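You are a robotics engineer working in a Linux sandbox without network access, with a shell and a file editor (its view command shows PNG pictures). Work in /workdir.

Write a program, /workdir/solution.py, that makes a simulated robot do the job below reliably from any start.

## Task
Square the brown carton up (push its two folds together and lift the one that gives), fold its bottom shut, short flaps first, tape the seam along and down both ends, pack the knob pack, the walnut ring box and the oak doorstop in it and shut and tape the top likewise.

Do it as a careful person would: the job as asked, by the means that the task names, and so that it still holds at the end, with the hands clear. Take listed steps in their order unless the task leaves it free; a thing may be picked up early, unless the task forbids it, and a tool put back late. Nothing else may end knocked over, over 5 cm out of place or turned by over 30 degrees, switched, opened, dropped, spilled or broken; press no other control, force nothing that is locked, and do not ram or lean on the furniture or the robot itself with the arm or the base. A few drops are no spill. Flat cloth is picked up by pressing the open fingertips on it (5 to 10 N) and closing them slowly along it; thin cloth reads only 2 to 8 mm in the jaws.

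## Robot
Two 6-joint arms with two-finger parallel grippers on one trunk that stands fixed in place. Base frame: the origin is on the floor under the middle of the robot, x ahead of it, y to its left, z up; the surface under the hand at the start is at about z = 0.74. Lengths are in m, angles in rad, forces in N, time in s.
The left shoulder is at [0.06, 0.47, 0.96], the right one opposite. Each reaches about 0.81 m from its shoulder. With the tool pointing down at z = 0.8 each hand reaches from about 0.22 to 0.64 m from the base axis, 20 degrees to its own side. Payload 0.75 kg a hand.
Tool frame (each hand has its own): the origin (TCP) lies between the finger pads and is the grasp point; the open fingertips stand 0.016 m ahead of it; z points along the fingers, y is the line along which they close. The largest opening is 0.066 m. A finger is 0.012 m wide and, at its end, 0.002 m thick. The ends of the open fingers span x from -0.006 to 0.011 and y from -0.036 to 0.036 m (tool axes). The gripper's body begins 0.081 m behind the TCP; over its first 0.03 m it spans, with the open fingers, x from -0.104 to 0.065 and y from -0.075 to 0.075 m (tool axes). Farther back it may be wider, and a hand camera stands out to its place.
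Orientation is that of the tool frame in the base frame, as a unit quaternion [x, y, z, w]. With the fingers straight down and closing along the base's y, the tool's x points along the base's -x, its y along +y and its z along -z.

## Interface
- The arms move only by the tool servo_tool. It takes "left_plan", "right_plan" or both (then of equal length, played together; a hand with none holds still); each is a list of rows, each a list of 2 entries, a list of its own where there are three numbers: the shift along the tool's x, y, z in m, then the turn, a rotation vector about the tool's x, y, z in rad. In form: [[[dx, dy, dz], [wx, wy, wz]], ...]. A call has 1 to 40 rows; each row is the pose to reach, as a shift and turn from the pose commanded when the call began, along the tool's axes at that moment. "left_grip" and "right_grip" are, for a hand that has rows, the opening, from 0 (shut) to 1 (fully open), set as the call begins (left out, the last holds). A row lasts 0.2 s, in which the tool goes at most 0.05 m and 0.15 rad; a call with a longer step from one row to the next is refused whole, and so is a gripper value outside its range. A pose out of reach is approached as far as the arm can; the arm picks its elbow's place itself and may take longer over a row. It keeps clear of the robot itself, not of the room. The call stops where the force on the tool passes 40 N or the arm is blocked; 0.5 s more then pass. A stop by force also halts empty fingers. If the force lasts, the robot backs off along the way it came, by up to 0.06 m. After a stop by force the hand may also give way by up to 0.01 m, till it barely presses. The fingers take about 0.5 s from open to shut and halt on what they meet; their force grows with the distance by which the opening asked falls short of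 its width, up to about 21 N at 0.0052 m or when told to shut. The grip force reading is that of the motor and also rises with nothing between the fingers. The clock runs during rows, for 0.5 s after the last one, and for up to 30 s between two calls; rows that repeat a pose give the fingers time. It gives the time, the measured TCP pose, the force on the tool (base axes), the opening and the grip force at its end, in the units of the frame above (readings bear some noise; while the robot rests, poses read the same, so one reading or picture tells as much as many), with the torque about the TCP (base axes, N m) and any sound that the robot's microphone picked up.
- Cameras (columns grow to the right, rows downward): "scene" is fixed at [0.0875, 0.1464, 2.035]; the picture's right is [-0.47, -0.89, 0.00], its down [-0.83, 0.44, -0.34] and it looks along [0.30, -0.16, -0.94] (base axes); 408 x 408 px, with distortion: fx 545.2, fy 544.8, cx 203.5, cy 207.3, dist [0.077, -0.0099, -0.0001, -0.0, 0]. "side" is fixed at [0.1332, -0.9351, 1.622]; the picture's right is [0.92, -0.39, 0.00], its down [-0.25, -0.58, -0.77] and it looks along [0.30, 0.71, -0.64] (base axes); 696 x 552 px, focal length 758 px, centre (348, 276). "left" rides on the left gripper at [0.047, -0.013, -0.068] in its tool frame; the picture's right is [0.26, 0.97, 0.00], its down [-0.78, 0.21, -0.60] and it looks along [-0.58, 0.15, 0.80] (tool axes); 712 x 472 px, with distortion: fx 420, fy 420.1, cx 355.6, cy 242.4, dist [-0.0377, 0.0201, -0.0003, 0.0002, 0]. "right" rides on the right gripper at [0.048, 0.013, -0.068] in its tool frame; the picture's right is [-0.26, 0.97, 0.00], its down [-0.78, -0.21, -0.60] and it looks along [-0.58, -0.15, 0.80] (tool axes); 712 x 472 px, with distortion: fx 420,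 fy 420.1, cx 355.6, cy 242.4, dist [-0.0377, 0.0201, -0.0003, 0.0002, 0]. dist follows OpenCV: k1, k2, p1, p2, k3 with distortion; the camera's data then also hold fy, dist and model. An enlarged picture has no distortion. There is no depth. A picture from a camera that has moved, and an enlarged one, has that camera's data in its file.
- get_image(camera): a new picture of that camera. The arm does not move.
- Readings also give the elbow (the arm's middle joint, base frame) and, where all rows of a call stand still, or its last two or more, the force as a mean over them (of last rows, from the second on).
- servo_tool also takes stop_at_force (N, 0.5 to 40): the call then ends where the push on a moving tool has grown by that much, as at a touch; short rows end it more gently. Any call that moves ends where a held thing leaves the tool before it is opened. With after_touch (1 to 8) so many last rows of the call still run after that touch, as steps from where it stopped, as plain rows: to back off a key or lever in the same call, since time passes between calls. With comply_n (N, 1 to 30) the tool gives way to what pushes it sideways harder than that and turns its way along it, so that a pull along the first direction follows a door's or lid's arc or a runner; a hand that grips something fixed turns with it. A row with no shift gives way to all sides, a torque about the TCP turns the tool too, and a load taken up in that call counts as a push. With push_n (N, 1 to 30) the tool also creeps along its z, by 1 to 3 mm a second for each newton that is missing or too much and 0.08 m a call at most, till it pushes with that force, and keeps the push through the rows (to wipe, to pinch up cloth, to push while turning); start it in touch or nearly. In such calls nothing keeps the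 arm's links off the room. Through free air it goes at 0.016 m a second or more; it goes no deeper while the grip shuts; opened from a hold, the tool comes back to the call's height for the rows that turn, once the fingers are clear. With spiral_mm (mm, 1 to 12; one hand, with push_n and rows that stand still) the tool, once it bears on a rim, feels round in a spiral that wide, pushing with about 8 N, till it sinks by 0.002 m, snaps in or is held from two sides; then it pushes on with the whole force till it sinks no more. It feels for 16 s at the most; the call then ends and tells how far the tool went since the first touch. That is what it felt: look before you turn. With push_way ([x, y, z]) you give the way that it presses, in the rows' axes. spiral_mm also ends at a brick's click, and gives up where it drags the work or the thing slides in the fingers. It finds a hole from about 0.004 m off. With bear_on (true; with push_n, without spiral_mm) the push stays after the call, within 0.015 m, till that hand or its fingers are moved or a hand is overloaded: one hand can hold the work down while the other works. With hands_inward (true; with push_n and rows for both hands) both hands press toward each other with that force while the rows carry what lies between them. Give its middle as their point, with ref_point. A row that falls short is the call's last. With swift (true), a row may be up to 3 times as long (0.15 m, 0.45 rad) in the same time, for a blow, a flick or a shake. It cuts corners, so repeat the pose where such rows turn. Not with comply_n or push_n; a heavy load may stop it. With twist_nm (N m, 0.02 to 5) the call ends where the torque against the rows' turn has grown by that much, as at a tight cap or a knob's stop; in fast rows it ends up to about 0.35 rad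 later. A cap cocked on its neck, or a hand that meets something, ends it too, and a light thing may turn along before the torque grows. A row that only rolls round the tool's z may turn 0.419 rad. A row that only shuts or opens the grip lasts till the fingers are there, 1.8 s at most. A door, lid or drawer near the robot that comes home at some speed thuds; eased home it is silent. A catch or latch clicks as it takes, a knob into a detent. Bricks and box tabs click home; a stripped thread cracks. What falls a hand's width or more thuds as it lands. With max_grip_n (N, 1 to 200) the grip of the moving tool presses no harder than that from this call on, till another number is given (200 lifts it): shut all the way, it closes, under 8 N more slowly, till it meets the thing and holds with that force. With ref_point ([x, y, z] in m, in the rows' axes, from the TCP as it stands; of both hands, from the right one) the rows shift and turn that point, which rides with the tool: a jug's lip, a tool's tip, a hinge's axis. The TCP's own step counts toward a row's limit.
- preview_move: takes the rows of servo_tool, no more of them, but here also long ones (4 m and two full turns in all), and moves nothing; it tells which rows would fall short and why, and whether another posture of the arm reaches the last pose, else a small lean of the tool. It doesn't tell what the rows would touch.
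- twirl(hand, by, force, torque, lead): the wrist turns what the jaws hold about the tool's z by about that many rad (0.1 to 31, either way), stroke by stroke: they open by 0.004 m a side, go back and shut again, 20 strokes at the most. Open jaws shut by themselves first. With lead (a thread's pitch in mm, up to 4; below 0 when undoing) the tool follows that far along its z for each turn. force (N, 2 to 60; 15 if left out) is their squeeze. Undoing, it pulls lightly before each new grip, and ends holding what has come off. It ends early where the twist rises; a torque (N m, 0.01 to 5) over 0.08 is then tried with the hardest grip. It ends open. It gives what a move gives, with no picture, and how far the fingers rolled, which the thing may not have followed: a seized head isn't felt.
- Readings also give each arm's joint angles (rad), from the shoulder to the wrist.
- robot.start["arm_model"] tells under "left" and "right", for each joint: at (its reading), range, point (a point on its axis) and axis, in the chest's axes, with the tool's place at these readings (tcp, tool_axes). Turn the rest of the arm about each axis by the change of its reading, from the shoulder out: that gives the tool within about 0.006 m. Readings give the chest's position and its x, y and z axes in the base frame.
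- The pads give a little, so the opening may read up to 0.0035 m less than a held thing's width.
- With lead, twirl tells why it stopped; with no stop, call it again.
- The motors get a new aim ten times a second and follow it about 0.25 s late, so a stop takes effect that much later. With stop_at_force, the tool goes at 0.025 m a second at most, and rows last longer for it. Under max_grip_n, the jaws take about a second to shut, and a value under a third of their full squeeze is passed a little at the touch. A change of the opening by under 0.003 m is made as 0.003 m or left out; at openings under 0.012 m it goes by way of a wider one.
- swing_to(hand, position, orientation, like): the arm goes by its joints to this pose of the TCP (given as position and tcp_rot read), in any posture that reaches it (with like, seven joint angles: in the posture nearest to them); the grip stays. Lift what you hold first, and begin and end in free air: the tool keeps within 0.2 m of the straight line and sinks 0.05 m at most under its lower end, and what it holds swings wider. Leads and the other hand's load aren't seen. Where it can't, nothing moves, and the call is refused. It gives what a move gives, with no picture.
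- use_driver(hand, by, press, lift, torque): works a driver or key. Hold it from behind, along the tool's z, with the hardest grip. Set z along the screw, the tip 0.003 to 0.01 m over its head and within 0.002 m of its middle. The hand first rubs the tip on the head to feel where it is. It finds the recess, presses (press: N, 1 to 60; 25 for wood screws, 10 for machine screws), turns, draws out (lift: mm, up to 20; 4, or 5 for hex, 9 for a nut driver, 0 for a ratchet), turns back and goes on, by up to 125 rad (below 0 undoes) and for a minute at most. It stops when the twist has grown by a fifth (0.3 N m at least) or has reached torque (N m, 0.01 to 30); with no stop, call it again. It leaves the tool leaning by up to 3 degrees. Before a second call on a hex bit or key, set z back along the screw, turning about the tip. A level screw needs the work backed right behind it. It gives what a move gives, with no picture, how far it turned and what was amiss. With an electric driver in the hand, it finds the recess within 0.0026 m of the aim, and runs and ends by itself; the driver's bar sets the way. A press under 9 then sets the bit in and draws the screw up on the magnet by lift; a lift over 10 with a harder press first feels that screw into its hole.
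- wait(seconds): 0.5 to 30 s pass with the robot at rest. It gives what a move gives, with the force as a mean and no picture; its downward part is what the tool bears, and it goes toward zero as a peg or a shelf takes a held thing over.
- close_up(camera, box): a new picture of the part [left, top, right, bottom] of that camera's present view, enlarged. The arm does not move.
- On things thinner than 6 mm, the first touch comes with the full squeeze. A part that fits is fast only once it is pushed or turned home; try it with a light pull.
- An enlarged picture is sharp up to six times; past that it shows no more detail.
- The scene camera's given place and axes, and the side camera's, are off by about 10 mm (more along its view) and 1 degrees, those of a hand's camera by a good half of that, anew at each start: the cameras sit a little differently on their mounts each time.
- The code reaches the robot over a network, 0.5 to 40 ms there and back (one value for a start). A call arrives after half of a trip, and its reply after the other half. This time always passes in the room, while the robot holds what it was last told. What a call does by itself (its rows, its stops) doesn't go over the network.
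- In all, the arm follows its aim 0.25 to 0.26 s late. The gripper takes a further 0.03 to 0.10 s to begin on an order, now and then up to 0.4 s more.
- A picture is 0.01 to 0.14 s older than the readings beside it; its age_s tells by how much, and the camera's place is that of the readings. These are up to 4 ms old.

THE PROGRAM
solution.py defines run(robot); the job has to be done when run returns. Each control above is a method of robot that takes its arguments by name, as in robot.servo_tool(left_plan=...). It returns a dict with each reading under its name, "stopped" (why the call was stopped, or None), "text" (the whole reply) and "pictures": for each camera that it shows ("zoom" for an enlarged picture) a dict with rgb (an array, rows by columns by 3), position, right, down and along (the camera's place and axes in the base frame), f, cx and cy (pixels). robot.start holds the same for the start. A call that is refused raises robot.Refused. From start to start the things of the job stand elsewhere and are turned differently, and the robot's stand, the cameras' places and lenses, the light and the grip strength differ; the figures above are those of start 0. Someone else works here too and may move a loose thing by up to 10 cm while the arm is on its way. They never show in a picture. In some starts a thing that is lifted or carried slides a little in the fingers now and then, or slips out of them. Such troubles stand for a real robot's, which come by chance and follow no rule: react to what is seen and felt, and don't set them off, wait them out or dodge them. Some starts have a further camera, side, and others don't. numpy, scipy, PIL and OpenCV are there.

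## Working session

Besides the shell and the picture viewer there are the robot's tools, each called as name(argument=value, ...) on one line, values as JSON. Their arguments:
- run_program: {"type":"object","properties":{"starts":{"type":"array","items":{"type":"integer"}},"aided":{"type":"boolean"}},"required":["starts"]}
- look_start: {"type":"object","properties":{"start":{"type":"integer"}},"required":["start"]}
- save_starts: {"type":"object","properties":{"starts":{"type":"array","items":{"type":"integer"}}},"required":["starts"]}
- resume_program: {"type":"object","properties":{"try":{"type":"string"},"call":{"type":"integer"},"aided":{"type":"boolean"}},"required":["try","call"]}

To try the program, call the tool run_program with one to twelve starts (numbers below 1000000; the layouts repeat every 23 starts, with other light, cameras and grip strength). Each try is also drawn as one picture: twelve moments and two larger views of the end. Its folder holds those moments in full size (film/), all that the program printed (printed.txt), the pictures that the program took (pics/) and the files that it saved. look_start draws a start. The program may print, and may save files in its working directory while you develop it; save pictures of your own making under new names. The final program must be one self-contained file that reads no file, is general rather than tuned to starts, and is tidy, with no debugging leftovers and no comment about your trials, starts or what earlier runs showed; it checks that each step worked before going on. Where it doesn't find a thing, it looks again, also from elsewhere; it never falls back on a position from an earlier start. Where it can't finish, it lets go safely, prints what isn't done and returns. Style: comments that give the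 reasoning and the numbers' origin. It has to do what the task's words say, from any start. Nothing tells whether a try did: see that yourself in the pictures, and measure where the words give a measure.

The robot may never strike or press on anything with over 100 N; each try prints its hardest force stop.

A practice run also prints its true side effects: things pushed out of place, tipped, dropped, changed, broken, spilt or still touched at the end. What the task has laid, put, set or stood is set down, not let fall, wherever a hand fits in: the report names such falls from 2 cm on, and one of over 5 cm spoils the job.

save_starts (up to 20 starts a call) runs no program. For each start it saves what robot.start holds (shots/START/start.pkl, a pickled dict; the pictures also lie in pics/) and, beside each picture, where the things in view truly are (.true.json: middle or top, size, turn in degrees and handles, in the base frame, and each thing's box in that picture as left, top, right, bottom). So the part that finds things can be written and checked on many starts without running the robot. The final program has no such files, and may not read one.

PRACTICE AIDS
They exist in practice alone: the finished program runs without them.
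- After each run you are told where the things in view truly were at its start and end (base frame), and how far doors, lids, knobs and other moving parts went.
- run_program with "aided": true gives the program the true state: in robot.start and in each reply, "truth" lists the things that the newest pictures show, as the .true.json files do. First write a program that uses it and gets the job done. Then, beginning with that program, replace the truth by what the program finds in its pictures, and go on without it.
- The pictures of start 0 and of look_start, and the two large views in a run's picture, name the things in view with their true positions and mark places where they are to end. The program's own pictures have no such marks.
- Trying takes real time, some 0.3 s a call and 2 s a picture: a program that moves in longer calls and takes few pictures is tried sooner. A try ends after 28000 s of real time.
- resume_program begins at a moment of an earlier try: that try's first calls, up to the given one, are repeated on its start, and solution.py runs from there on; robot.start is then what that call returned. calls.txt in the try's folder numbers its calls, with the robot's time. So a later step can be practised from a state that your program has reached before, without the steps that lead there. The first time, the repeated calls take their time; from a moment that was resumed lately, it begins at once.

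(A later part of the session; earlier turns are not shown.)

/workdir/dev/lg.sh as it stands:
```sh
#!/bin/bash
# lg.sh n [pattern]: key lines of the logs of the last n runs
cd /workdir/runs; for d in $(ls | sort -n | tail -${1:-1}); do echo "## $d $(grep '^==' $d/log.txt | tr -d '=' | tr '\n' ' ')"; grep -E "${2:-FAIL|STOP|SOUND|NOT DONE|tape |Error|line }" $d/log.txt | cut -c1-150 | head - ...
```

run_program(starts=[7,14,16,20,21,22,23,24,25,26,27,28], aided=true)

```text
start 7: the program ran to its end; ended at 521 s after 272 calls; force stops 0; side effects: none; picture: runs/094_start7/film.png
truly, at the start (base frame, m): brown carton middle [0.39, -0.14, 0.742], turned -90.0 degrees; knob pack middle [0.458, 0.028, 0.756], turned 169.0 degrees; brown carton inside top [0.348, -0.14, 0.808], turned -90.0 degrees; walnut ring box middle [0.327, 0.149, 0.759], turned -8.0 degrees; oak doorstop middle [0.481, 0.117, 0.757], turned -165.0 degrees; brown carton left bottom flap middle [0.313, -0.11, 0.748], turned to 0.0 degrees (shut 90.0, open 0.0); brown carton front bottom flap middle [0.309, -0.14, 0.742], turned to 0.0 degrees (shut 90.0, open 0.0); brown carton left wall middle [0.39, -0.11, 0.748], turned to 2.0 degrees (shut 90.0, open 0.0); brown carton back bottom flap middle [0.309, -0.27, 0.75], turned to 0.0 degrees (shut 90.0, open 0.0); brown carton back wall middle [0.39, -0.27, 0.75], turned to 178.0 degrees (shut 90.0, open 0.0); brown carton right bottom flap middle [0.312, -0.3, 0.744], turned to -0.0 degrees (shut 90.0, open 0.0); brown carton right wall middle [0.39, -0.3, 0.744], turned to 2.0 degrees (shut 90.0, open 0.0); brown carton left top flap middle [0.467, -0.11, 0.748], turned to 0.0 degrees (shut 90.0, open 0.0); brown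 carton front top flap middle [0.471, -0.14, 0.742], turned to 0.0 degrees (shut 90.0, open 0.0); brown carton back top flap middle [0.471, -0.27, 0.75], turned to 0.0 degrees (shut 90.0, open 0.0); brown carton right top flap middle [0.467, -0.3, 0.744], turned to -0.0 degrees (shut 90.0, open 0.0)
truly, at the end (base frame, m): brown carton middle [0.386, -0.068, 0.742], turned -89.0 degrees; knob pack middle [0.555, -0.368, 0.756], turned 91.0 degrees; brown carton inside top [0.344, -0.069, 0.808], turned -89.0 degrees; walnut ring box middle [0.479, -0.365, 0.759], turned -90.0 degrees; oak doorstop middle [0.557, 0.133, 0.757], turned -90.0 degrees; red tape gun middle [0.434, -0.511, 0.769], turned 10.0 degrees
truly, parts that move: brown carton left bottom flap turns from 90 (shut) to 0 (open) degrees: 0 at the start, 0 to 0 on the way, -0 at the end; brown carton front bottom flap turns from 90 (shut) to 0 (open) degrees: 0 at the start, 0 to 0.1 on the way, 0.1 at the end; brown carton left wall turns from 90 (shut) to 0 (open) degrees: 2 at the start, 2 to 135 on the way, 85.8 at the end; brown carton back bottom flap turns from 90 (shut) to 0 (open) degrees: 0 at the start, 0 to 0 on the way, 0 at the end; brown carton back wall turns from 90 (shut) to 0 (open) degrees: 178 at the start, 45 to 178 on the way, 94.2 at the end; brown carton right bottom flap turns from 90 (shut) to 0 (open) degrees: -0 at the start, -0 to -0 on the way, 0 at the end; brown carton right wall turns from 90 (shut) to 0 (open) degrees: 2 at the start, 2 to 135 on the way, 85.8 at the end; brown carton left top flap turns from 90 (shut) to 0 (open) degrees: 0 at the start, 0 to 0 on the way, 0 at the end

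start 14: the program ran to its end; ended at 914 s after 455 calls; force stops 1, the hardest at 40 N; side effects: none; picture: runs/094_start14/film.png
truly, at the start (base frame, m): brown carton middle [0.424, -0.128, 0.742], turned -81.0 degrees; knob pack middle [0.612, 0.048, 0.756], turned -90.0 degrees; brown carton inside top [0.382, -0.135, 0.808], turned -81.0 degrees; walnut ring box middle [0.373, 0.04, 0.759], turned -61.0 degrees; oak doorstop middle [0.467, 0.191, 0.757], turned 178.0 degrees; brown carton back wall middle [0.444, -0.257, 0.75], turned to 178.0 degrees (shut 90.0, open 0.0); brown carton back bottom flap middle [0.363, -0.269, 0.75], turned to 0.0 degrees (shut 90.0, open 0.0); brown carton back top flap middle [0.524, -0.244, 0.75], turned to 0.0 degrees (shut 90.0, open 0.0); brown carton front bottom flap middle [0.343, -0.141, 0.742], turned to 0.0 degrees (shut 90.0, open 0.0); brown carton left wall middle [0.419, -0.099, 0.748], turned to 2.0 degrees (shut 90.0, open 0.0); brown carton left bottom flap middle [0.343, -0.11, 0.748], turned to 0.0 degrees (shut 90.0, open 0.0); brown carton front top flap middle [0.504, -0.116, 0.742], turned to 0.0 degrees (shut 90.0, open 0.0); brown carton left top flap middle [0.496, -0.087, 0.748], turned to 0.0 degrees (shut 90.0, open 0.0); red tape gun middle [0.498, -0.439, 0.769], turned 15.0 degrees; carton leaflet middle [0.819, -0.155, 0.873], turned -90.0 degrees
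truly, at the end (base frame, m): brown carton middle [0.319, -0.093, 0.854], turned -36.0 degrees; knob pack middle [0.612, 0.048, 0.756], turned -90.0 degrees; brown carton inside top [0.358, -0.039, 0.896], turned -36.0 degrees; walnut ring box middle [0.614, -0.243, 0.759], turned 150.0 degrees; oak doorstop middle [0.467, 0.191, 0.757], turned 178.0 degrees; red tape gun middle [0.499, -0.437, 0.769], turned 15.0 degrees
truly, parts that move: brown carton back wall turns from 90 (shut) to 0 (open) degrees: 178 at the start, 45 to 178 on the way, 92 at the end; brown carton back bottom flap turns from 90 (shut) to 0 (open) degrees: 0 at the start, 0 to 90.4 on the way, 90.4 at the end; brown carton back top flap turns from 90 (shut) to 0 (open) degrees: 0 at the start, -0.5 to 2.1 on the way, -0.1 at the end; brown carton front bottom flap turns from 90 (shut) to 0 (open) degrees: 0 at the start, 0 to 90.4 on the way, 90.3 at the end; brown carton left wall turns from 90 (shut) to 0 (open) degrees: 2 at the start, 2 to 135 on the way, 88 at the end; brown carton left bottom flap turns from 90 (shut) to 0 (open) degrees: 0 at the start, -11.5 to 147.5 on the way, 90 at the end; brown carton front top flap turns from 90 (shut) to 0 (open) degrees: 0 at the start, -0.8 to 3.1 on the way, 1.1 at the end; brown carton left top flap turns from 90 (shut) to 0 (open) degrees: 0 at the start, 0 to 0 on the way, 0 at the end

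start 16: the program ran to its end; ended at 1385 s after 738 calls; force stops 0; side effects: none; picture: runs/094_start16/film.png
truly, at the start (base frame, m): brown carton middle [0.39, -0.19, 0.742], turned -90.0 degrees; knob pack middle [0.43, -0.012, 0.756], turned -11.0 degrees; brown carton inside top [0.348, -0.19, 0.808], turned -90.0 degrees; walnut ring box middle [0.325, -0.052, 0.759], turned 31.0 degrees; oak doorstop middle [0.307, 0.065, 0.757], turned 31.0 degrees; brown carton back wall middle [0.39, -0.32, 0.75], turned to 178.0 degrees (shut 90.0, open 0.0); brown carton right wall middle [0.39, -0.35, 0.744], turned to 2.0 degrees (shut 90.0, open 0.0); brown carton back bottom flap middle [0.309, -0.32, 0.75], turned to 0.0 degrees (shut 90.0, open 0.0); brown carton right bottom flap middle [0.313, -0.35, 0.744], turned to -0.0 degrees (shut 90.0, open 0.0); brown carton back top flap middle [0.471, -0.32, 0.75], turned to 0.0 degrees (shut 90.0, open 0.0); brown carton right top flap middle [0.467, -0.35, 0.744], turned to -0.0 degrees (shut 90.0, open 0.0); brown carton front bottom flap middle [0.309, -0.19, 0.742], turned to 0.0 degrees (shut 90.0, open 0.0); brown carton left wall middle [0.39, -0.16, 0.748], turned to 2.0 degrees (shut 90.0, open 0.0); brown carton left bottom flap middle [0.313, -0.16, 0.748], turned to 0.0 degrees (shut 90.0, open 0.0); brown carton front top flap middle [0.471, -0.19, 0.742], turned to 0.0 degrees (shut 90.0, open 0.0); brown carton left top flap middle [0.467, -0.16, 0.748], turned to 0.0 degrees (shut 90.0, open 0.0)
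truly, at the end (base frame, m): brown carton middle [0.324, -0.09, 0.79], turned 146.0 degrees; knob pack middle [0.412, -0.056, 0.763], turned 58.0 degrees; brown carton inside top [0.362, -0.035, 0.748], turned 146.0 degrees; walnut ring box middle [0.377, -0.005, 0.763], turned -34.0 degrees; oak doorstop middle [0.321, 0.002, 0.764], turned 54.0 degrees; red tape gun middle [0.428, -0.559, 0.769], turned 10.0 degrees
truly, parts that move: brown carton back wall turns from 90 (shut) to 0 (open) degrees: 178 at the start, 45 to 178 on the way, 91.8 at the end; brown carton right wall turns from 90 (shut) to 0 (open) degrees: 2 at the start, 2 to 135.1 on the way, 88.2 at the end; brown carton back bottom flap turns from 90 (shut) to 0 (open) degrees: 0 at the start, -2.1 to 90.6 on the way, 90 at the end; brown carton right bottom flap turns from 90 (shut) to 0 (open) degrees: -0 at the start, -10.2 to 147.9 on the way, 89.7 at the end; brown carton back top flap turns from 90 (shut) to 0 (open) degrees: 0 at the start, -3.5 to 90.5 on the way, 90.5 at the end; brown carton right top flap turns from 90 (shut) to 0 (open) degrees: -0 at the start, -0 to 142.1 on the way, 91.5 at the end; brown carton front bottom flap turns from 90 (shut) to 0 (open) degrees: 0 at the start, -1.5 to 91 on the way, 90 at the end; brown carton left wall turns from 90 (shut) to 0 (open) degrees: 2 at the start, 2 to 135.1 on the way, 88.2 at the end

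start 20: the program ran to its end; ended at 1643 s after 836 calls; force stops 0; side effects: none; picture: runs/094_start20/film.png
truly, at the start (base frame, m): brown carton middle [0.44, -0.14, 0.742], turned -90.0 degrees; knob pack middle [0.612, -0.049, 0.756], turned 121.0 degrees; brown carton inside top [0.398, -0.14, 0.808], turned -90.0 degrees; walnut ring box middle [0.323, 0.123, 0.759], turned 63.0 degrees; oak doorstop middle [0.546, 0.146, 0.757], turned 141.0 degrees; brown carton left bottom flap middle [0.363, -0.11, 0.748], turned to 0.0 degrees (shut 90.0, open 0.0); brown carton front bottom flap middle [0.359, -0.14, 0.742], turned to 0.0 degrees (shut 90.0, open 0.0); brown carton back bottom flap middle [0.359, -0.27, 0.75], turned to 0.0 degrees (shut 90.0, open 0.0); brown carton right bottom flap middle [0.362, -0.3, 0.744], turned to -0.0 degrees (shut 90.0, open 0.0); brown carton left wall middle [0.44, -0.11, 0.748], turned to 2.0 degrees (shut 90.0, open 0.0); brown carton back wall middle [0.44, -0.27, 0.75], turned to 178.0 degrees (shut 90.0, open 0.0); brown carton right wall middle [0.44, -0.3, 0.744], turned to 2.0 degrees (shut 90.0, open 0.0); brown carton left top flap middle [0.517, -0.11, 0.748], turned to 0.0 degrees (shut 90.0, open 0.0); brown carton front top flap middle [0.521, -0.14, 0.742], turned to 0.0 degrees (shut 90.0, open 0.0); brown carton back top flap middle [0.521, -0.27, 0.75], turned to 0.0 degrees (shut 90.0, open 0.0); brown carton right top flap middle [0.517, -0.3, 0.744], turned to -0.0 degrees (shut 90.0, open 0.0)
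truly, at the end (base frame, m): brown carton middle [0.326, -0.093, 0.79], turned 144.0 degrees; knob pack middle [0.414, -0.06, 0.763], turned 51.0 degrees; brown carton inside top [0.365, -0.039, 0.748], turned 144.0 degrees; walnut ring box middle [0.343, -0.063, 0.764], turned 144.0 degrees; oak doorstop middle [0.311, -0.006, 0.764], turned -125.0 degrees; red tape gun middle [0.482, -0.511, 0.769], turned 10.0 degrees
truly, parts that move: brown carton left bottom flap turns from 90 (shut) to 0 (open) degrees: 0 at the start, -11.8 to 147.8 on the way, 89.7 at the end; brown carton front bottom flap turns from 90 (shut) to 0 (open) degrees: 0 at the start, -0.1 to 90.7 on the way, 90 at the end; brown carton back bottom flap turns from 90 (shut) to 0 (open) degrees: 0 at the start, -0.3 to 90.6 on the way, 90 at the end; brown carton right bottom flap turns from 90 (shut) to 0 (open) degrees: -0 at the start, -11.4 to 147.6 on the way, 89.7 at the end; brown carton left wall turns from 90 (shut) to 0 (open) degrees: 2 at the start, 2 to 135 on the way, 89.5 at the end; brown carton back wall turns from 90 (shut) to 0 (open) degrees: 178 at the start, 45 to 178 on the way, 90.5 at the end; brown carton right wall turns from 90 (shut) to 0 (open) degrees: 2 at the start, 2 to 135 on the way, 89.5 at the end; brown carton left top flap turns from 90 (shut) to 0 (open) degrees: 0 at the start, 0 to 145.3 on the way, 89.8 at the end

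start 21: the program ran to its end; ended at 1567 s after 792 calls; force stops 0; side effects: none; picture: runs/094_start21/film.png
truly, at the start (base frame, m): brown carton middle [0.357, -0.199, 0.742], turned -110.0 degrees; knob pack middle [0.377, -0.025, 0.756], turned 15.0 degrees; brown carton inside top [0.318, -0.185, 0.808], turned -110.0 degrees; walnut ring box middle [0.316, 0.088, 0.759], turned -55.0 degrees; oak doorstop middle [0.505, 0.026, 0.757], turned -110.0 degrees; brown carton back wall middle [0.312, -0.321, 0.75], turned to 178.0 degrees (shut 90.0, open 0.0); brown carton left wall middle [0.368, -0.171, 0.748], turned to 2.0 degrees (shut 90.0, open 0.0); brown carton back bottom flap middle [0.236, -0.293, 0.75], turned to 0.0 degrees (shut 90.0, open 0.0); brown carton back top flap middle [0.388, -0.35, 0.75], turned to 0.0 degrees (shut 90.0, open 0.0); brown carton right wall middle [0.301, -0.35, 0.744], turned to 2.0 degrees (shut 90.0, open 0.0); brown carton left bottom flap middle [0.295, -0.144, 0.748], turned to 0.0 degrees (shut 90.0, open 0.0); brown carton front bottom flap middle [0.281, -0.171, 0.742], turned to 0.0 degrees (shut 90.0, open 0.0); brown carton left top flap middle [0.44, -0.198, 0.748], turned to 0.0 degrees (shut 90.0, open 0.0); brown carton front top flap middle [0.434, -0.228, 0.742], turned to 0.0 degrees (shut 90.0, open 0.0); brown carton right bottom flap middle [0.229, -0.322, 0.744], turned to -0.0 degrees (shut 90.0, open 0.0); brown carton right top flap middle [0.374, -0.376, 0.744], turned to -0.0 degrees (shut 90.0, open 0.0)
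truly, at the end (base frame, m): brown carton middle [0.321, -0.093, 0.79], turned 144.0 degrees; knob pack middle [0.41, -0.065, 0.763], turned -126.0 degrees; brown carton inside top [0.36, -0.039, 0.748], turned 144.0 degrees; walnut ring box middle [0.339, -0.065, 0.763], turned 53.0 degrees; oak doorstop middle [0.319, -0.005, 0.764], turned 52.0 degrees; red tape gun middle [0.423, -0.55, 0.769], turned 12.0 degrees
truly, parts that move: brown carton back wall turns from 90 (shut) to 0 (open) degrees: 178 at the start, 45 to 178 on the way, 91.4 at the end; brown carton left wall turns from 90 (shut) to 0 (open) degrees: 2 at the start, 2 to 135 on the way, 88.6 at the end; brown carton back bottom flap turns from 90 (shut) to 0 (open) degrees: 0 at the start, -1.5 to 90.4 on the way, 90 at the end; brown carton back top flap turns from 90 (shut) to 0 (open) degrees: 0 at the start, -3.2 to 90.4 on the way, 88.6 at the end; brown carton right wall turns from 90 (shut) to 0 (open) degrees: 2 at the start, 2 to 135 on the way, 88.6 at the end; brown carton left bottom flap turns from 90 (shut) to 0 (open) degrees: 0 at the start, -12 to 147.4 on the way, 89.7 at the end; brown carton front bottom flap turns from 90 (shut) to 0 (open) degrees: 0 at the start, -1.5 to 90.8 on the way, 90 at the end; brown carton left top flap turns from 90 (shut) to 0 (open) degrees: 0 at the start, 0 to 145.4 on the way, 89.8 at the end

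start 22: the program ran to its end; ended at 1395 s after 746 calls; force stops 1, the hardest at 40 N; side effects: none; picture: runs/094_start22/film.png
truly, at the start (base frame, m): brown carton middle [0.39, -0.124, 0.742], turned -98.0 degrees; knob pack middle [0.551, 0.024, 0.756], turned 0.0 degrees; brown carton inside top [0.349, -0.118, 0.808], turned -98.0 degrees; walnut ring box middle [0.576, 0.191, 0.759], turned -159.0 degrees; oak doorstop middle [0.368, 0.101, 0.757], turned -85.0 degrees; brown carton left bottom flap middle [0.318, -0.083, 0.748], turned to 0.0 degrees (shut 90.0, open 0.0); brown carton front bottom flap middle [0.31, -0.113, 0.742], turned to 0.0 degrees (shut 90.0, open 0.0); brown carton back bottom flap middle [0.292, -0.241, 0.75], turned to 0.0 degrees (shut 90.0, open 0.0); brown carton left wall middle [0.395, -0.094, 0.748], turned to 2.0 degrees (shut 90.0, open 0.0); brown carton back wall middle [0.373, -0.253, 0.75], turned to 178.0 degrees (shut 90.0, open 0.0); brown carton right bottom flap middle [0.292, -0.272, 0.744], turned to -0.0 degrees (shut 90.0, open 0.0); brown carton right wall middle [0.368, -0.283, 0.744], turned to 2.0 degrees (shut 90.0, open 0.0); brown carton left top flap middle [0.471, -0.105, 0.748], turned to 0.0 degrees (shut 90.0, open 0.0); brown carton front top flap middle [0.471, -0.135, 0.742], turned to 0.0 degrees (shut 90.0, open 0.0); brown carton back top flap middle [0.453, -0.264, 0.75], turned to 0.0 degrees (shut 90.0, open 0.0); brown carton right top flap middle [0.445, -0.293, 0.744], turned to -0.0 degrees (shut 90.0, open 0.0)
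truly, at the end (base frame, m): brown carton middle [0.32, -0.095, 0.79], turned 143.0 degrees; knob pack middle [0.398, -0.086, 0.763], turned -127.0 degrees; brown carton inside top [0.36, -0.041, 0.748], turned 143.0 degrees; walnut ring box middle [0.335, -0.063, 0.764], turned 54.0 degrees; oak doorstop middle [0.317, -0.007, 0.764], turned 52.0 degrees; red tape gun middle [0.468, -0.425, 0.769], turned 22.0 degrees
truly, parts that move: brown carton left bottom flap turns from 90 (shut) to 0 (open) degrees: 0 at the start, -12.7 to 146.2 on the way, 89.7 at the end; brown carton front bottom flap turns from 90 (shut) to 0 (open) degrees: 0 at the start, -0.5 to 91.1 on the way, 90 at the end; brown carton back bottom flap turns from 90 (shut) to 0 (open) degrees: 0 at the start, -0.5 to 91 on the way, 90 at the end; brown carton left wall turns from 90 (shut) to 0 (open) degrees: 2 at the start, 2 to 135 on the way, 89.6 at the end; brown carton back wall turns from 90 (shut) to 0 (open) degrees: 178 at the start, 45 to 178 on the way, 90.4 at the end; brown carton right bottom flap turns from 90 (shut) to 0 (open) degrees: -0 at the start, -12 to 147.8 on the way, 89.7 at the end; brown carton right wall turns from 90 (shut) to 0 (open) degrees: 2 at the start, 2 to 135 on the way, 89.6 at the end; brown carton left top flap turns from 90 (shut) to 0 (open) degrees: 0 at the start, 0 to 145.2 on the way, 90.5 at the end

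start 23: the program ran to its end; ended at 1314 s after 690 calls; force stops 0; side effects: none; picture: runs/094_start23/film.png
truly, at the start (base frame, m): brown carton middle [0.391, -0.112, 0.742], turned -2.0 degrees; knob pack middle [0.325, 0.195, 0.756], turned -173.0 degrees; brown carton inside top [0.39, -0.154, 0.808], turned -2.0 degrees; walnut ring box middle [0.596, 0.178, 0.759], turned -127.0 degrees; oak doorstop middle [0.393, 0.102, 0.757], turned 30.0 degrees; brown carton left bottom flap middle [0.359, -0.188, 0.748], turned to 0.0 degrees (shut 90.0, open 0.0); brown carton front bottom flap middle [0.388, -0.193, 0.742], turned to 0.0 degrees (shut 90.0, open 0.0); brown carton left wall middle [0.361, -0.111, 0.748], turned to 2.0 degrees (shut 90.0, open 0.0); brown carton back bottom flap middle [0.518, -0.197, 0.75], turned to 0.0 degrees (shut 90.0, open 0.0); brown carton back wall middle [0.521, -0.116, 0.75], turned to 178.0 degrees (shut 90.0, open 0.0); brown carton left top flap middle [0.364, -0.033, 0.748], turned to 0.0 degrees (shut 90.0, open 0.0); brown carton front top flap middle [0.394, -0.03, 0.742], turned to 0.0 degrees (shut 90.0, open 0.0); brown carton back top flap middle [0.524, -0.035, 0.75], turned to 0.0 degrees (shut 90.0, open 0.0); red tape gun middle [0.455, -0.46, 0.769], turned 14.0 degrees; carton leaflet middle [0.754, -0.148, 0.873], turned -90.0 degrees
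truly, at the end (base frame, m): brown carton middle [0.32, -0.097, 0.79], turned 143.0 degrees; knob pack middle [0.396, -0.085, 0.763], turned 52.0 degrees; walnut ring box middle [0.337, -0.064, 0.764], turned 143.0 degrees; oak doorstop middle [0.318, -0.003, 0.764], turned 51.0 degrees; red tape gun middle [0.454, -0.456, 0.769], turned 14.0 degrees
truly, parts that move: brown carton left bottom flap turns from 90 (shut) to 0 (open) degrees: 0 at the start, -12.1 to 147.6 on the way, 89.7 at the end; brown carton front bottom flap turns from 90 (shut) to 0 (open) degrees: 0 at the start, 0 to 90.4 on the way, 90 at the end; brown carton left wall turns from 90 (shut) to 0 (open) degrees: 2 at the start, 2 to 135 on the way, 87.4 at the end; brown carton back bottom flap turns from 90 (shut) to 0 (open) degrees: 0 at the start, 0 to 90.4 on the way, 90 at the end; brown carton back wall turns from 90 (shut) to 0 (open) degrees: 178 at the start, 45 to 178 on the way, 92.6 at the end; brown carton left top flap turns from 90 (shut) to 0 (open) degrees: 0 at the start, 0 to 145.4 on the way, 89.8 at the end; brown carton front top flap turns from 90 (shut) to 0 (open) degrees: 0 at the start, -1.6 to 90.4 on the way, 90.2 at the end; brown carton back top flap turns from 90 (shut) to 0 (open) degrees: 0 at the start, -0.8 to 90.4 on the way, 89.7 at the end

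start 24: the program ran to its end; ended at 1076 s after 579 calls; force stops 0; side effects: none; picture: runs/094_start24/film.png
truly, at the start (base frame, m): brown carton middle [0.457, -0.094, 0.742], turned -110.0 degrees; knob pack middle [0.571, 0.137, 0.756], turned 24.0 degrees; brown carton inside top [0.417, -0.079, 0.808], turned -110.0 degrees; walnut ring box middle [0.362, 0.078, 0.759], turned 71.0 degrees; oak doorstop middle [0.395, 0.205, 0.757], turned -154.0 degrees; brown carton left bottom flap middle [0.394, -0.039, 0.748], turned to 0.0 degrees (shut 90.0, open 0.0); brown carton back bottom flap middle [0.335, -0.187, 0.75], turned to 0.0 degrees (shut 90.0, open 0.0); brown carton front bottom flap middle [0.38, -0.066, 0.742], turned to 0.0 degrees (shut 90.0, open 0.0); brown carton right bottom flap middle [0.329, -0.217, 0.744], turned to -0.0 degrees (shut 90.0, open 0.0); brown carton left wall middle [0.467, -0.066, 0.748], turned to 2.0 degrees (shut 90.0, open 0.0); brown carton back wall middle [0.412, -0.216, 0.75], turned to 178.0 degrees (shut 90.0, open 0.0); brown carton right wall middle [0.401, -0.244, 0.744], turned to 2.0 degrees (shut 90.0, open 0.0); brown carton left top flap middle [0.54, -0.092, 0.748], turned to 0.0 degrees (shut 90.0, open 0.0); brown carton back top flap middle [0.488, -0.244, 0.75], turned to 0.0 degrees (shut 90.0, open 0.0); brown carton front top flap middle [0.533, -0.122, 0.742], turned to 0.0 degrees (shut 90.0, open 0.0); brown carton right top flap middle [0.474, -0.271, 0.744], turned to -0.0 degrees (shut 90.0, open 0.0)
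truly, at the end (base frame, m): brown carton middle [0.316, -0.092, 0.854], turned -36.0 degrees; knob pack middle [0.592, -0.253, 0.756], turned -119.0 degrees; brown carton inside top [0.355, -0.037, 0.896], turned -36.0 degrees; walnut ring box middle [0.598, -0.353, 0.759], turned 35.0 degrees; oak doorstop middle [0.542, 0.22, 0.757], turned 1.0 degrees; red tape gun middle [0.421, -0.421, 0.769], turned 13.0 degrees
truly, parts that move: brown carton left bottom flap turns from 90 (shut) to 0 (open) degrees: 0 at the start, -9.6 to 146.6 on the way, 90 at the end; brown carton back bottom flap turns from 90 (shut) to 0 (open) degrees: 0 at the start, 0 to 90.4 on the way, 90.4 at the end; brown carton front bottom flap turns from 90 (shut) to 0 (open) degrees: 0 at the start, 0 to 90.7 on the way, 90.3 at the end; brown carton right bottom flap turns from 90 (shut) to 0 (open) degrees: -0 at the start, -11.7 to 148.4 on the way, 90.1 at the end; brown carton left wall turns from 90 (shut) to 0 (open) degrees: 2 at the start, 2 to 135 on the way, 88.4 at the end; brown carton back wall turns from 90 (shut) to 0 (open) degrees: 178 at the start, 45 to 178 on the way, 91.6 at the end; brown carton right wall turns from 90 (shut) to 0 (open) degrees: 2 at the start, 2 to 135 on the way, 88.4 at the end; brown carton left top flap turns from 90 (shut) to 0 (open) degrees: 0 at the start, 0 to 0 on the way, 0 at the end

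start 25: the program ran to its end; ended at 1326 s after 698 calls; force stops 0; side effects: none; picture: runs/094_start25/film.png
truly, at the start (base frame, m): knob pack middle [0.533, 0.064, 0.756], turned 8.0 degrees; brown carton inside top [0.31, -0.087, 0.808], turned -94.0 degrees; walnut ring box middle [0.395, 0.084, 0.759], turned -30.0 degrees; oak doorstop middle [0.358, 0.196, 0.757], turned 122.0 degrees; brown carton back wall middle [0.343, -0.219, 0.75], turned to 178.0 degrees (shut 90.0, open 0.0); brown carton back top flap middle [0.424, -0.225, 0.75], turned to 0.0 degrees (shut 90.0, open 0.0); brown carton back bottom flap middle [0.261, -0.214, 0.75], turned to 0.0 degrees (shut 90.0, open 0.0); brown carton front top flap middle [0.433, -0.096, 0.742], turned to 0.0 degrees (shut 90.0, open 0.0); brown carton left wall middle [0.354, -0.06, 0.748], turned to 2.0 degrees (shut 90.0, open 0.0); brown carton left top flap middle [0.431, -0.065, 0.748], turned to 0.0 degrees (shut 90.0, open 0.0); brown carton front bottom flap middle [0.271, -0.084, 0.742], turned to 0.0 degrees (shut 90.0, open 0.0); brown carton left bottom flap middle [0.277, -0.054, 0.748], turned to 0.0 degrees (shut 90.0, open 0.0); red tape gun middle [0.414, -0.452, 0.769], turned 17.0 degrees; carton leaflet middle [0.709, -0.167, 0.873], turned -90.0 degrees; drawer leaflet middle [0.711, 0.3, 0.873], turned 90.0 degrees
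truly, at the end (base frame, m): brown carton middle [0.32, -0.1, 0.79], turned 145.0 degrees; knob pack middle [0.399, -0.086, 0.763], turned -124.0 degrees; brown carton inside top [0.358, -0.045, 0.748], turned 145.0 degrees; walnut ring box middle [0.371, -0.017, 0.764], turned -35.0 degrees; oak doorstop middle [0.308, -0.014, 0.764], turned -122.0 degrees; red tape gun middle [0.407, -0.449, 0.769], turned 17.0 degrees
truly, parts that move: brown carton back wall turns from 90 (shut) to 0 (open) degrees: 178 at the start, 45 to 178 on the way, 92.5 at the end; brown carton back top flap turns from 90 (shut) to 0 (open) degrees: 0 at the start, -0.5 to 89.1 on the way, 88.2 at the end; brown carton back bottom flap turns from 90 (shut) to 0 (open) degrees: 0 at the start, -0.1 to 90.4 on the way, 90 at the end; brown carton front top flap turns from 90 (shut) to 0 (open) degrees: 0 at the start, -0.7 to 90.4 on the way, 90.2 at the end; brown carton left wall turns from 90 (shut) to 0 (open) degrees: 2 at the start, 2 to 135 on the way, 87.5 at the end; brown carton left top flap turns from 90 (shut) to 0 (open) degrees: 0 at the start, 0 to 145.4 on the way, 89.8 at the end; brown carton front bottom flap turns from 90 (shut) to 0 (open) degrees: 0 at the start, 0 to 90.4 on the way, 90 at the end; brown carton left bottom flap turns from 90 (shut) to 0 (open) degrees: 0 at the start, -10.3 to 148.2 on the way, 89.7 at the end

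start 26: the program ran to its end; ended at 1347 s after 702 calls; force stops 0; side effects: none; picture: runs/094_start26/film.png
truly, at the start (base frame, m): brown carton middle [0.499, -0.115, 0.742], turned -101.0 degrees; knob pack middle [0.5, 0.044, 0.756], turned -12.0 degrees; brown carton inside top [0.458, -0.107, 0.808], turned -101.0 degrees; walnut ring box middle [0.314, 0.145, 0.759], turned -36.0 degrees; oak doorstop middle [0.473, 0.19, 0.757], turned 162.0 degrees; brown carton back bottom flap middle [0.394, -0.227, 0.75], turned to 0.0 degrees (shut 90.0, open 0.0); brown carton back wall middle [0.474, -0.243, 0.75], turned to 178.0 degrees (shut 90.0, open 0.0); brown carton front bottom flap middle [0.42, -0.099, 0.742], turned to 0.0 degrees (shut 90.0, open 0.0); brown carton left bottom flap middle [0.429, -0.071, 0.748], turned to 0.0 degrees (shut 90.0, open 0.0); brown carton left wall middle [0.505, -0.086, 0.748], turned to 2.0 degrees (shut 90.0, open 0.0); brown carton back top flap middle [0.554, -0.259, 0.75], turned to 0.0 degrees (shut 90.0, open 0.0); red tape gun middle [0.467, -0.42, 0.769], turned 6.0 degrees; brown carton front top flap middle [0.579, -0.131, 0.742], turned to 0.0 degrees (shut 90.0, open 0.0); brown carton left top flap middle [0.581, -0.101, 0.748], turned to 0.0 degrees (shut 90.0, open 0.0); carton leaflet middle [0.761, -0.153, 0.873], turned -92.0 degrees
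truly, at the end (base frame, m): brown carton middle [0.33, -0.094, 0.79], turned 147.0 degrees; knob pack middle [0.405, -0.075, 0.763], turned -124.0 degrees; brown carton inside top [0.367, -0.038, 0.748], turned 147.0 degrees; walnut ring box middle [0.343, -0.063, 0.764], turned -32.0 degrees; oak doorstop middle [0.315, -0.011, 0.764], turned -123.0 degrees; red tape gun middle [0.462, -0.415, 0.769], turned 12.0 degrees
truly, parts that move: brown carton back bottom flap turns from 90 (shut) to 0 (open) degrees: 0 at the start, 0 to 90.4 on the way, 90 at the end; brown carton back wall turns from 90 (shut) to 0 (open) degrees: 178 at the start, 45 to 178 on the way, 92.6 at the end; brown carton front bottom flap turns from 90 (shut) to 0 (open) degrees: 0 at the start, 0 to 90.4 on the way, 90 at the end; brown carton left bottom flap turns from 90 (shut) to 0 (open) degrees: 0 at the start, -12.4 to 147.9 on the way, 89.7 at the end; brown carton left wall turns from 90 (shut) to 0 (open) degrees: 2 at the start, 2 to 135 on the way, 87.4 at the end; brown carton back top flap turns from 90 (shut) to 0 (open) degrees: 0 at the start, -0.9 to 89.9 on the way, 89.9 at the end; brown carton front top flap turns from 90 (shut) to 0 (open) degrees: 0 at the start, -0.9 to 90.4 on the way, 90.2 at the end; brown carton left top flap turns from 90 (shut) to 0 (open) degrees: 0 at the start, 0 to 145.2 on the way, 89.8 at the end

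start 27: the program ran to its end; ended at 1408 s after 745 calls; force stops 0; side effects: none; picture: runs/094_start27/film.png
truly, at the start (base frame, m): brown carton middle [0.466, -0.102, 0.742], turned -105.0 degrees; knob pack middle [0.434, 0.086, 0.756], turned 160.0 degrees; brown carton inside top [0.426, -0.091, 0.808], turned -105.0 degrees; walnut ring box middle [0.313, -0.013, 0.759], turned -89.0 degrees; oak doorstop middle [0.51, 0.171, 0.757], turned 7.0 degrees; brown carton back bottom flap middle [0.354, -0.206, 0.75], turned to 0.0 degrees (shut 90.0, open 0.0); brown carton right bottom flap middle [0.35, -0.236, 0.744], turned to -0.0 degrees (shut 90.0, open 0.0); brown carton front bottom flap middle [0.388, -0.08, 0.742], turned to 0.0 degrees (shut 90.0, open 0.0); brown carton left bottom flap middle [0.4, -0.052, 0.748], turned to 0.0 degrees (shut 90.0, open 0.0); brown carton back wall middle [0.432, -0.227, 0.75], turned to 178.0 degrees (shut 90.0, open 0.0); brown carton right wall middle [0.424, -0.256, 0.744], turned to 2.0 degrees (shut 90.0, open 0.0); brown carton left wall middle [0.474, -0.073, 0.748], turned to 2.0 degrees (shut 90.0, open 0.0); brown carton back top flap middle [0.511, -0.249, 0.75], turned to 0.0 degrees (shut 90.0, open 0.0); brown carton right top flap middle [0.499, -0.277, 0.744], turned to -0.0 degrees (shut 90.0, open 0.0); brown carton front top flap middle [0.545, -0.123, 0.742], turned to 0.0 degrees (shut 90.0, open 0.0); brown carton left top flap middle [0.549, -0.093, 0.748], turned to 0.0 degrees (shut 90.0, open 0.0)
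truly, at the end (base frame, m): brown carton middle [0.325, -0.095, 0.79], turned 145.0 degrees; knob pack middle [0.404, -0.079, 0.763], turned 56.0 degrees; brown carton inside top [0.364, -0.04, 0.748], turned 145.0 degrees; walnut ring box middle [0.377, -0.011, 0.763], turned 55.0 degrees; oak doorstop middle [0.314, -0.01, 0.764], turned -124.0 degrees; red tape gun middle [0.46, -0.455, 0.769], turned 14.0 degrees
truly, parts that move: brown carton back bottom flap turns from 90 (shut) to 0 (open) degrees: 0 at the start, 0 to 90.4 on the way, 90 at the end; brown carton right bottom flap turns from 90 (shut) to 0 (open) degrees: -0 at the start, -10.6 to 147.8 on the way, 89.7 at the end; brown carton front bottom flap turns from 90 (shut) to 0 (open) degrees: 0 at the start, -0.4 to 90.4 on the way, 90 at the end; brown carton left bottom flap turns from 90 (shut) to 0 (open) degrees: 0 at the start, -11.7 to 147.6 on the way, 89.7 at the end; brown carton back wall turns from 90 (shut) to 0 (open) degrees: 178 at the start, 45 to 178 on the way, 92.7 at the end; brown carton right wall turns from 90 (shut) to 0 (open) degrees: 2 at the start, 2 to 135 on the way, 87.3 at the end; brown carton left wall turns from 90 (shut) to 0 (open) degrees: 2 at the start, 2 to 135 on the way, 87.3 at the end; brown carton back top flap turns from 90 (shut) to 0 (open) degrees: 0 at the start, -0.8 to 90.4 on the way, 90.4 at the end

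start 28: the program ran to its end; ended at 1152 s after 618 calls; force stops 0; side effects: none; picture: runs/094_start28/film.png
truly, at the start (base frame, m): brown carton middle [0.408, -0.118, 0.742], turned -118.0 degrees; knob pack middle [0.563, 0.187, 0.756], turned -176.0 degrees; brown carton inside top [0.371, -0.098, 0.808], turned -118.0 degrees; walnut ring box middle [0.391, 0.209, 0.759], turned -65.0 degrees; oak doorstop middle [0.446, 0.09, 0.757], turned 39.0 degrees; brown carton left bottom flap middle [0.354, -0.055, 0.748], turned to 0.0 degrees (shut 90.0, open 0.0); brown carton front bottom flap middle [0.336, -0.08, 0.742], turned to 0.0 degrees (shut 90.0, open 0.0); brown carton back bottom flap middle [0.274, -0.194, 0.75], turned to 0.0 degrees (shut 90.0, open 0.0); brown carton left wall middle [0.422, -0.092, 0.748], turned to 2.0 degrees (shut 90.0, open 0.0); brown carton right bottom flap middle [0.264, -0.222, 0.744], turned to -0.0 degrees (shut 90.0, open 0.0); brown carton back wall middle [0.346, -0.232, 0.75], turned to 178.0 degrees (shut 90.0, open 0.0); brown carton right wall middle [0.331, -0.259, 0.744], turned to 2.0 degrees (shut 90.0, open 0.0); brown carton left top flap middle [0.49, -0.129, 0.748], turned to 0.0 degrees (shut 90.0, open 0.0); brown carton front top flap middle [0.479, -0.157, 0.742], turned to 0.0 degrees (shut 90.0, open 0.0); brown carton back top flap middle [0.417, -0.271, 0.75], turned to 0.0 degrees (shut 90.0, open 0.0); brown carton right top flap middle [0.4, -0.296, 0.744], turned to -0.0 degrees (shut 90.0, open 0.0)
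truly, at the end (base frame, m): brown carton middle [0.32, -0.101, 0.854], turned -34.0 degrees; knob pack middle [0.586, 0.19, 0.756], turned 121.0 degrees; brown carton inside top [0.358, -0.046, 0.896], turned -34.0 degrees; walnut ring box middle [0.585, -0.215, 0.759], turned 151.0 degrees; oak doorstop middle [0.574, -0.316, 0.757], turned -60.0 degrees
truly, parts that move: brown carton left bottom flap turns from 90 (shut) to 0 (open) degrees: 0 at the start, -11.9 to 147.2 on the way, 90.1 at the end; brown carton front bottom flap turns from 90 (shut) to 0 (open) degrees: 0 at the start, -1.5 to 90.4 on the way, 90.4 at the end; brown carton back bottom flap turns from 90 (shut) to 0 (open) degrees: 0 at the start, -1.5 to 90.4 on the way, 90 at the end; brown carton left wall turns from 90 (shut) to 0 (open) degrees: 2 at the start, 2 to 135 on the way, 87 at the end; brown carton right bottom flap turns from 90 (shut) to 0 (open) degrees: -0 at the start, -12.4 to 146 on the way, 90.3 at the end; brown carton back wall turns from 90 (shut) to 0 (open) degrees: 178 at the start, 45 to 178 on the way, 93 at the end; brown carton right wall turns from 90 (shut) to 0 (open) degrees: 2 at the start, 2 to 135 on the way, 87 at the end; brown carton left top flap turns from 90 (shut) to 0 (open) degrees: 0 at the start, -0.5 to 0 on the way, -0.3 at the end
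```

```bash
cd /workdir; dev/lg.sh 12 "FAIL|STOP|SOUND|NOT DONE|tape [01]|Error|line " 12
```

```text
## 094_start14  cal 53  survey 92  square 171  stand 196 
348 tape 1.00 [ 5. 40.]
348 FAIL shut>check_tape : the tape does not run all along the seam and down both ends
435 STOP stopped in row 4 (right hand): the force on the tool passed its limit at 40 N (the readings are from after the
435 FAIL shut>tidy_gun>put_gun_back>settle : stopped in row 4 (right hand): the force on the tool passed its limit at 40 N (the readings are from
453 tape 1.00 [ 5. 40.]
453 FAIL shut>check_tape : the tape does not run all along the seam and down both ends
NOT DONE bottom
## 094_start16  cal 49  survey 97  square 233  stand 257  bottom 415  over 447  knob 506  doorstop 539  ring 575  top 737 
415 tape 1.00 [60. 60.]
737 tape 1.00 [70. 70.]
## 094_start20  cal 52  survey 93  square 199  stand 223  bottom 470  over 524  knob 571  doorstop 632  ring 685  top 835 
371 tape 1.00 [ 5. 60.]
371 FAIL shut>check_tape : the tape does not run all along the seam and down both ends
470 tape 1.00 [55. 60.]
835 tape 1.00 [70. 70.]
## 094_start21  cal 52  survey 93  square 225  stand 250  bottom 495  over 527  knob 574  doorstop 605  ring 641  top 791 
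392 tape 1.00 [25. 60.]
392 FAIL shut>check_tape : the tape does not run all along the seam and down both ends
495 tape 1.00 [60. 60.]
791 tape 1.00 [70. 70.]
## 094_start22  cal 51  survey 90  square 269  stand 292  bottom 435  over 469  knob 520  doorstop 557  ring 590  top 745 
153 STOP stopped in row 7 (right hand): the held thing left the tool; the commanded pose is now the measured one
153 FAIL set_aside>pick : stopped in row 7 (right hand): the held thing left the tool; the commanded pose is now the measured 
222 STOP stopped in row 2 (right hand): the force on the tool passed its limit at 40 N (the readings are from after the
222 FAIL square_up>square>fold : stopped in row 2 (right hand): the force on the tool passed its limit at 40 N (the readings are from
435 tape 1.00 [60. 55.]
745 tape 1.00 [70. 70.]
## 094_start23  cal 54  survey 102  square 221  stand 248  bottom 378  over 413  knob 460  doorstop 487  ring 520  top 689 
378 tape 1.00 [60. 55.]
689 tape 0.93 [35. 70.]
## 094_start24  cal 54  survey 101  square 251  stand 277 
428 tape 1.00 [25. 40.]
428 FAIL shut>check_tape : the tape does not run all along the seam and down both ends
509 STOP stopped in row 4 (right hand): the held thing left the tool; the commanded pose is now the measured one
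509 FAIL shut>tidy_gun>put_gun_back>settle : stopped in row 4 (right hand): the held thing left the tool; the commanded pose is now the measured 
577 tape 1.00 [25. 40.]
577 FAIL shut>check_tape : the tape does not run all along the seam and down both ends
NOT DONE bottom
## 094_start25  cal 56  survey 102  square 230  stand 256  bottom 402  over 436  knob 487  doorstop 519  ring 549  top 697 
402 tape 1.00 [40. 40.]
697 tape 1.00 [70. 45.]
## 094_start26  cal 52  survey 98  square 220  stand 245  bottom 394  over 426  knob 475  doorstop 507  ring 541  top 701 
394 tape 1.00 [60. 40.]
701 tape 1.00 [70. 70.]
## 094_start27  cal 59  survey 109  square 215  stand 241  bottom 390  over 427  knob 504  doorstop 538  ring 572  top 744 
390 tape 1.00 [60. 40.]
744 tape 1.00 [70. 70.]
## 094_start28  cal 51  survey 94  square 293  stand 319 
190 FAIL set_aside>set_down>grip : row 1 (row 1: the arm can't take that pose from this posture; short by 0.0 m and 0.07 rad)
472 tape 1.00 [ 5. 40.]
472 FAIL shut>check_tape : the tape does not run all along the seam and down both ends
575 tape 1.00 [ 5. 40.]
575 FAIL shut>check_tape : the tape does not run all along the seam and down both ends
614 STOP stopped in row 10 (right hand): the held thing left the tool; the commanded pose is now the measured one
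614 FAIL shut>bring_gun>swing_gun>swing : stopped in row 10 (right hand): the held thing left the tool; the commanded pose is now the measured
NOT DONE bottom
## 094_start7  cal 48  survey 91 
238 FAIL square_up>square>find : the carton is not to be seen
254 FAIL square_up>drag>find_flat>find : the carton is not to be seen
270 FAIL square_up>drag>find_flat>find : the carton is not to be seen
NOT DONE square
```

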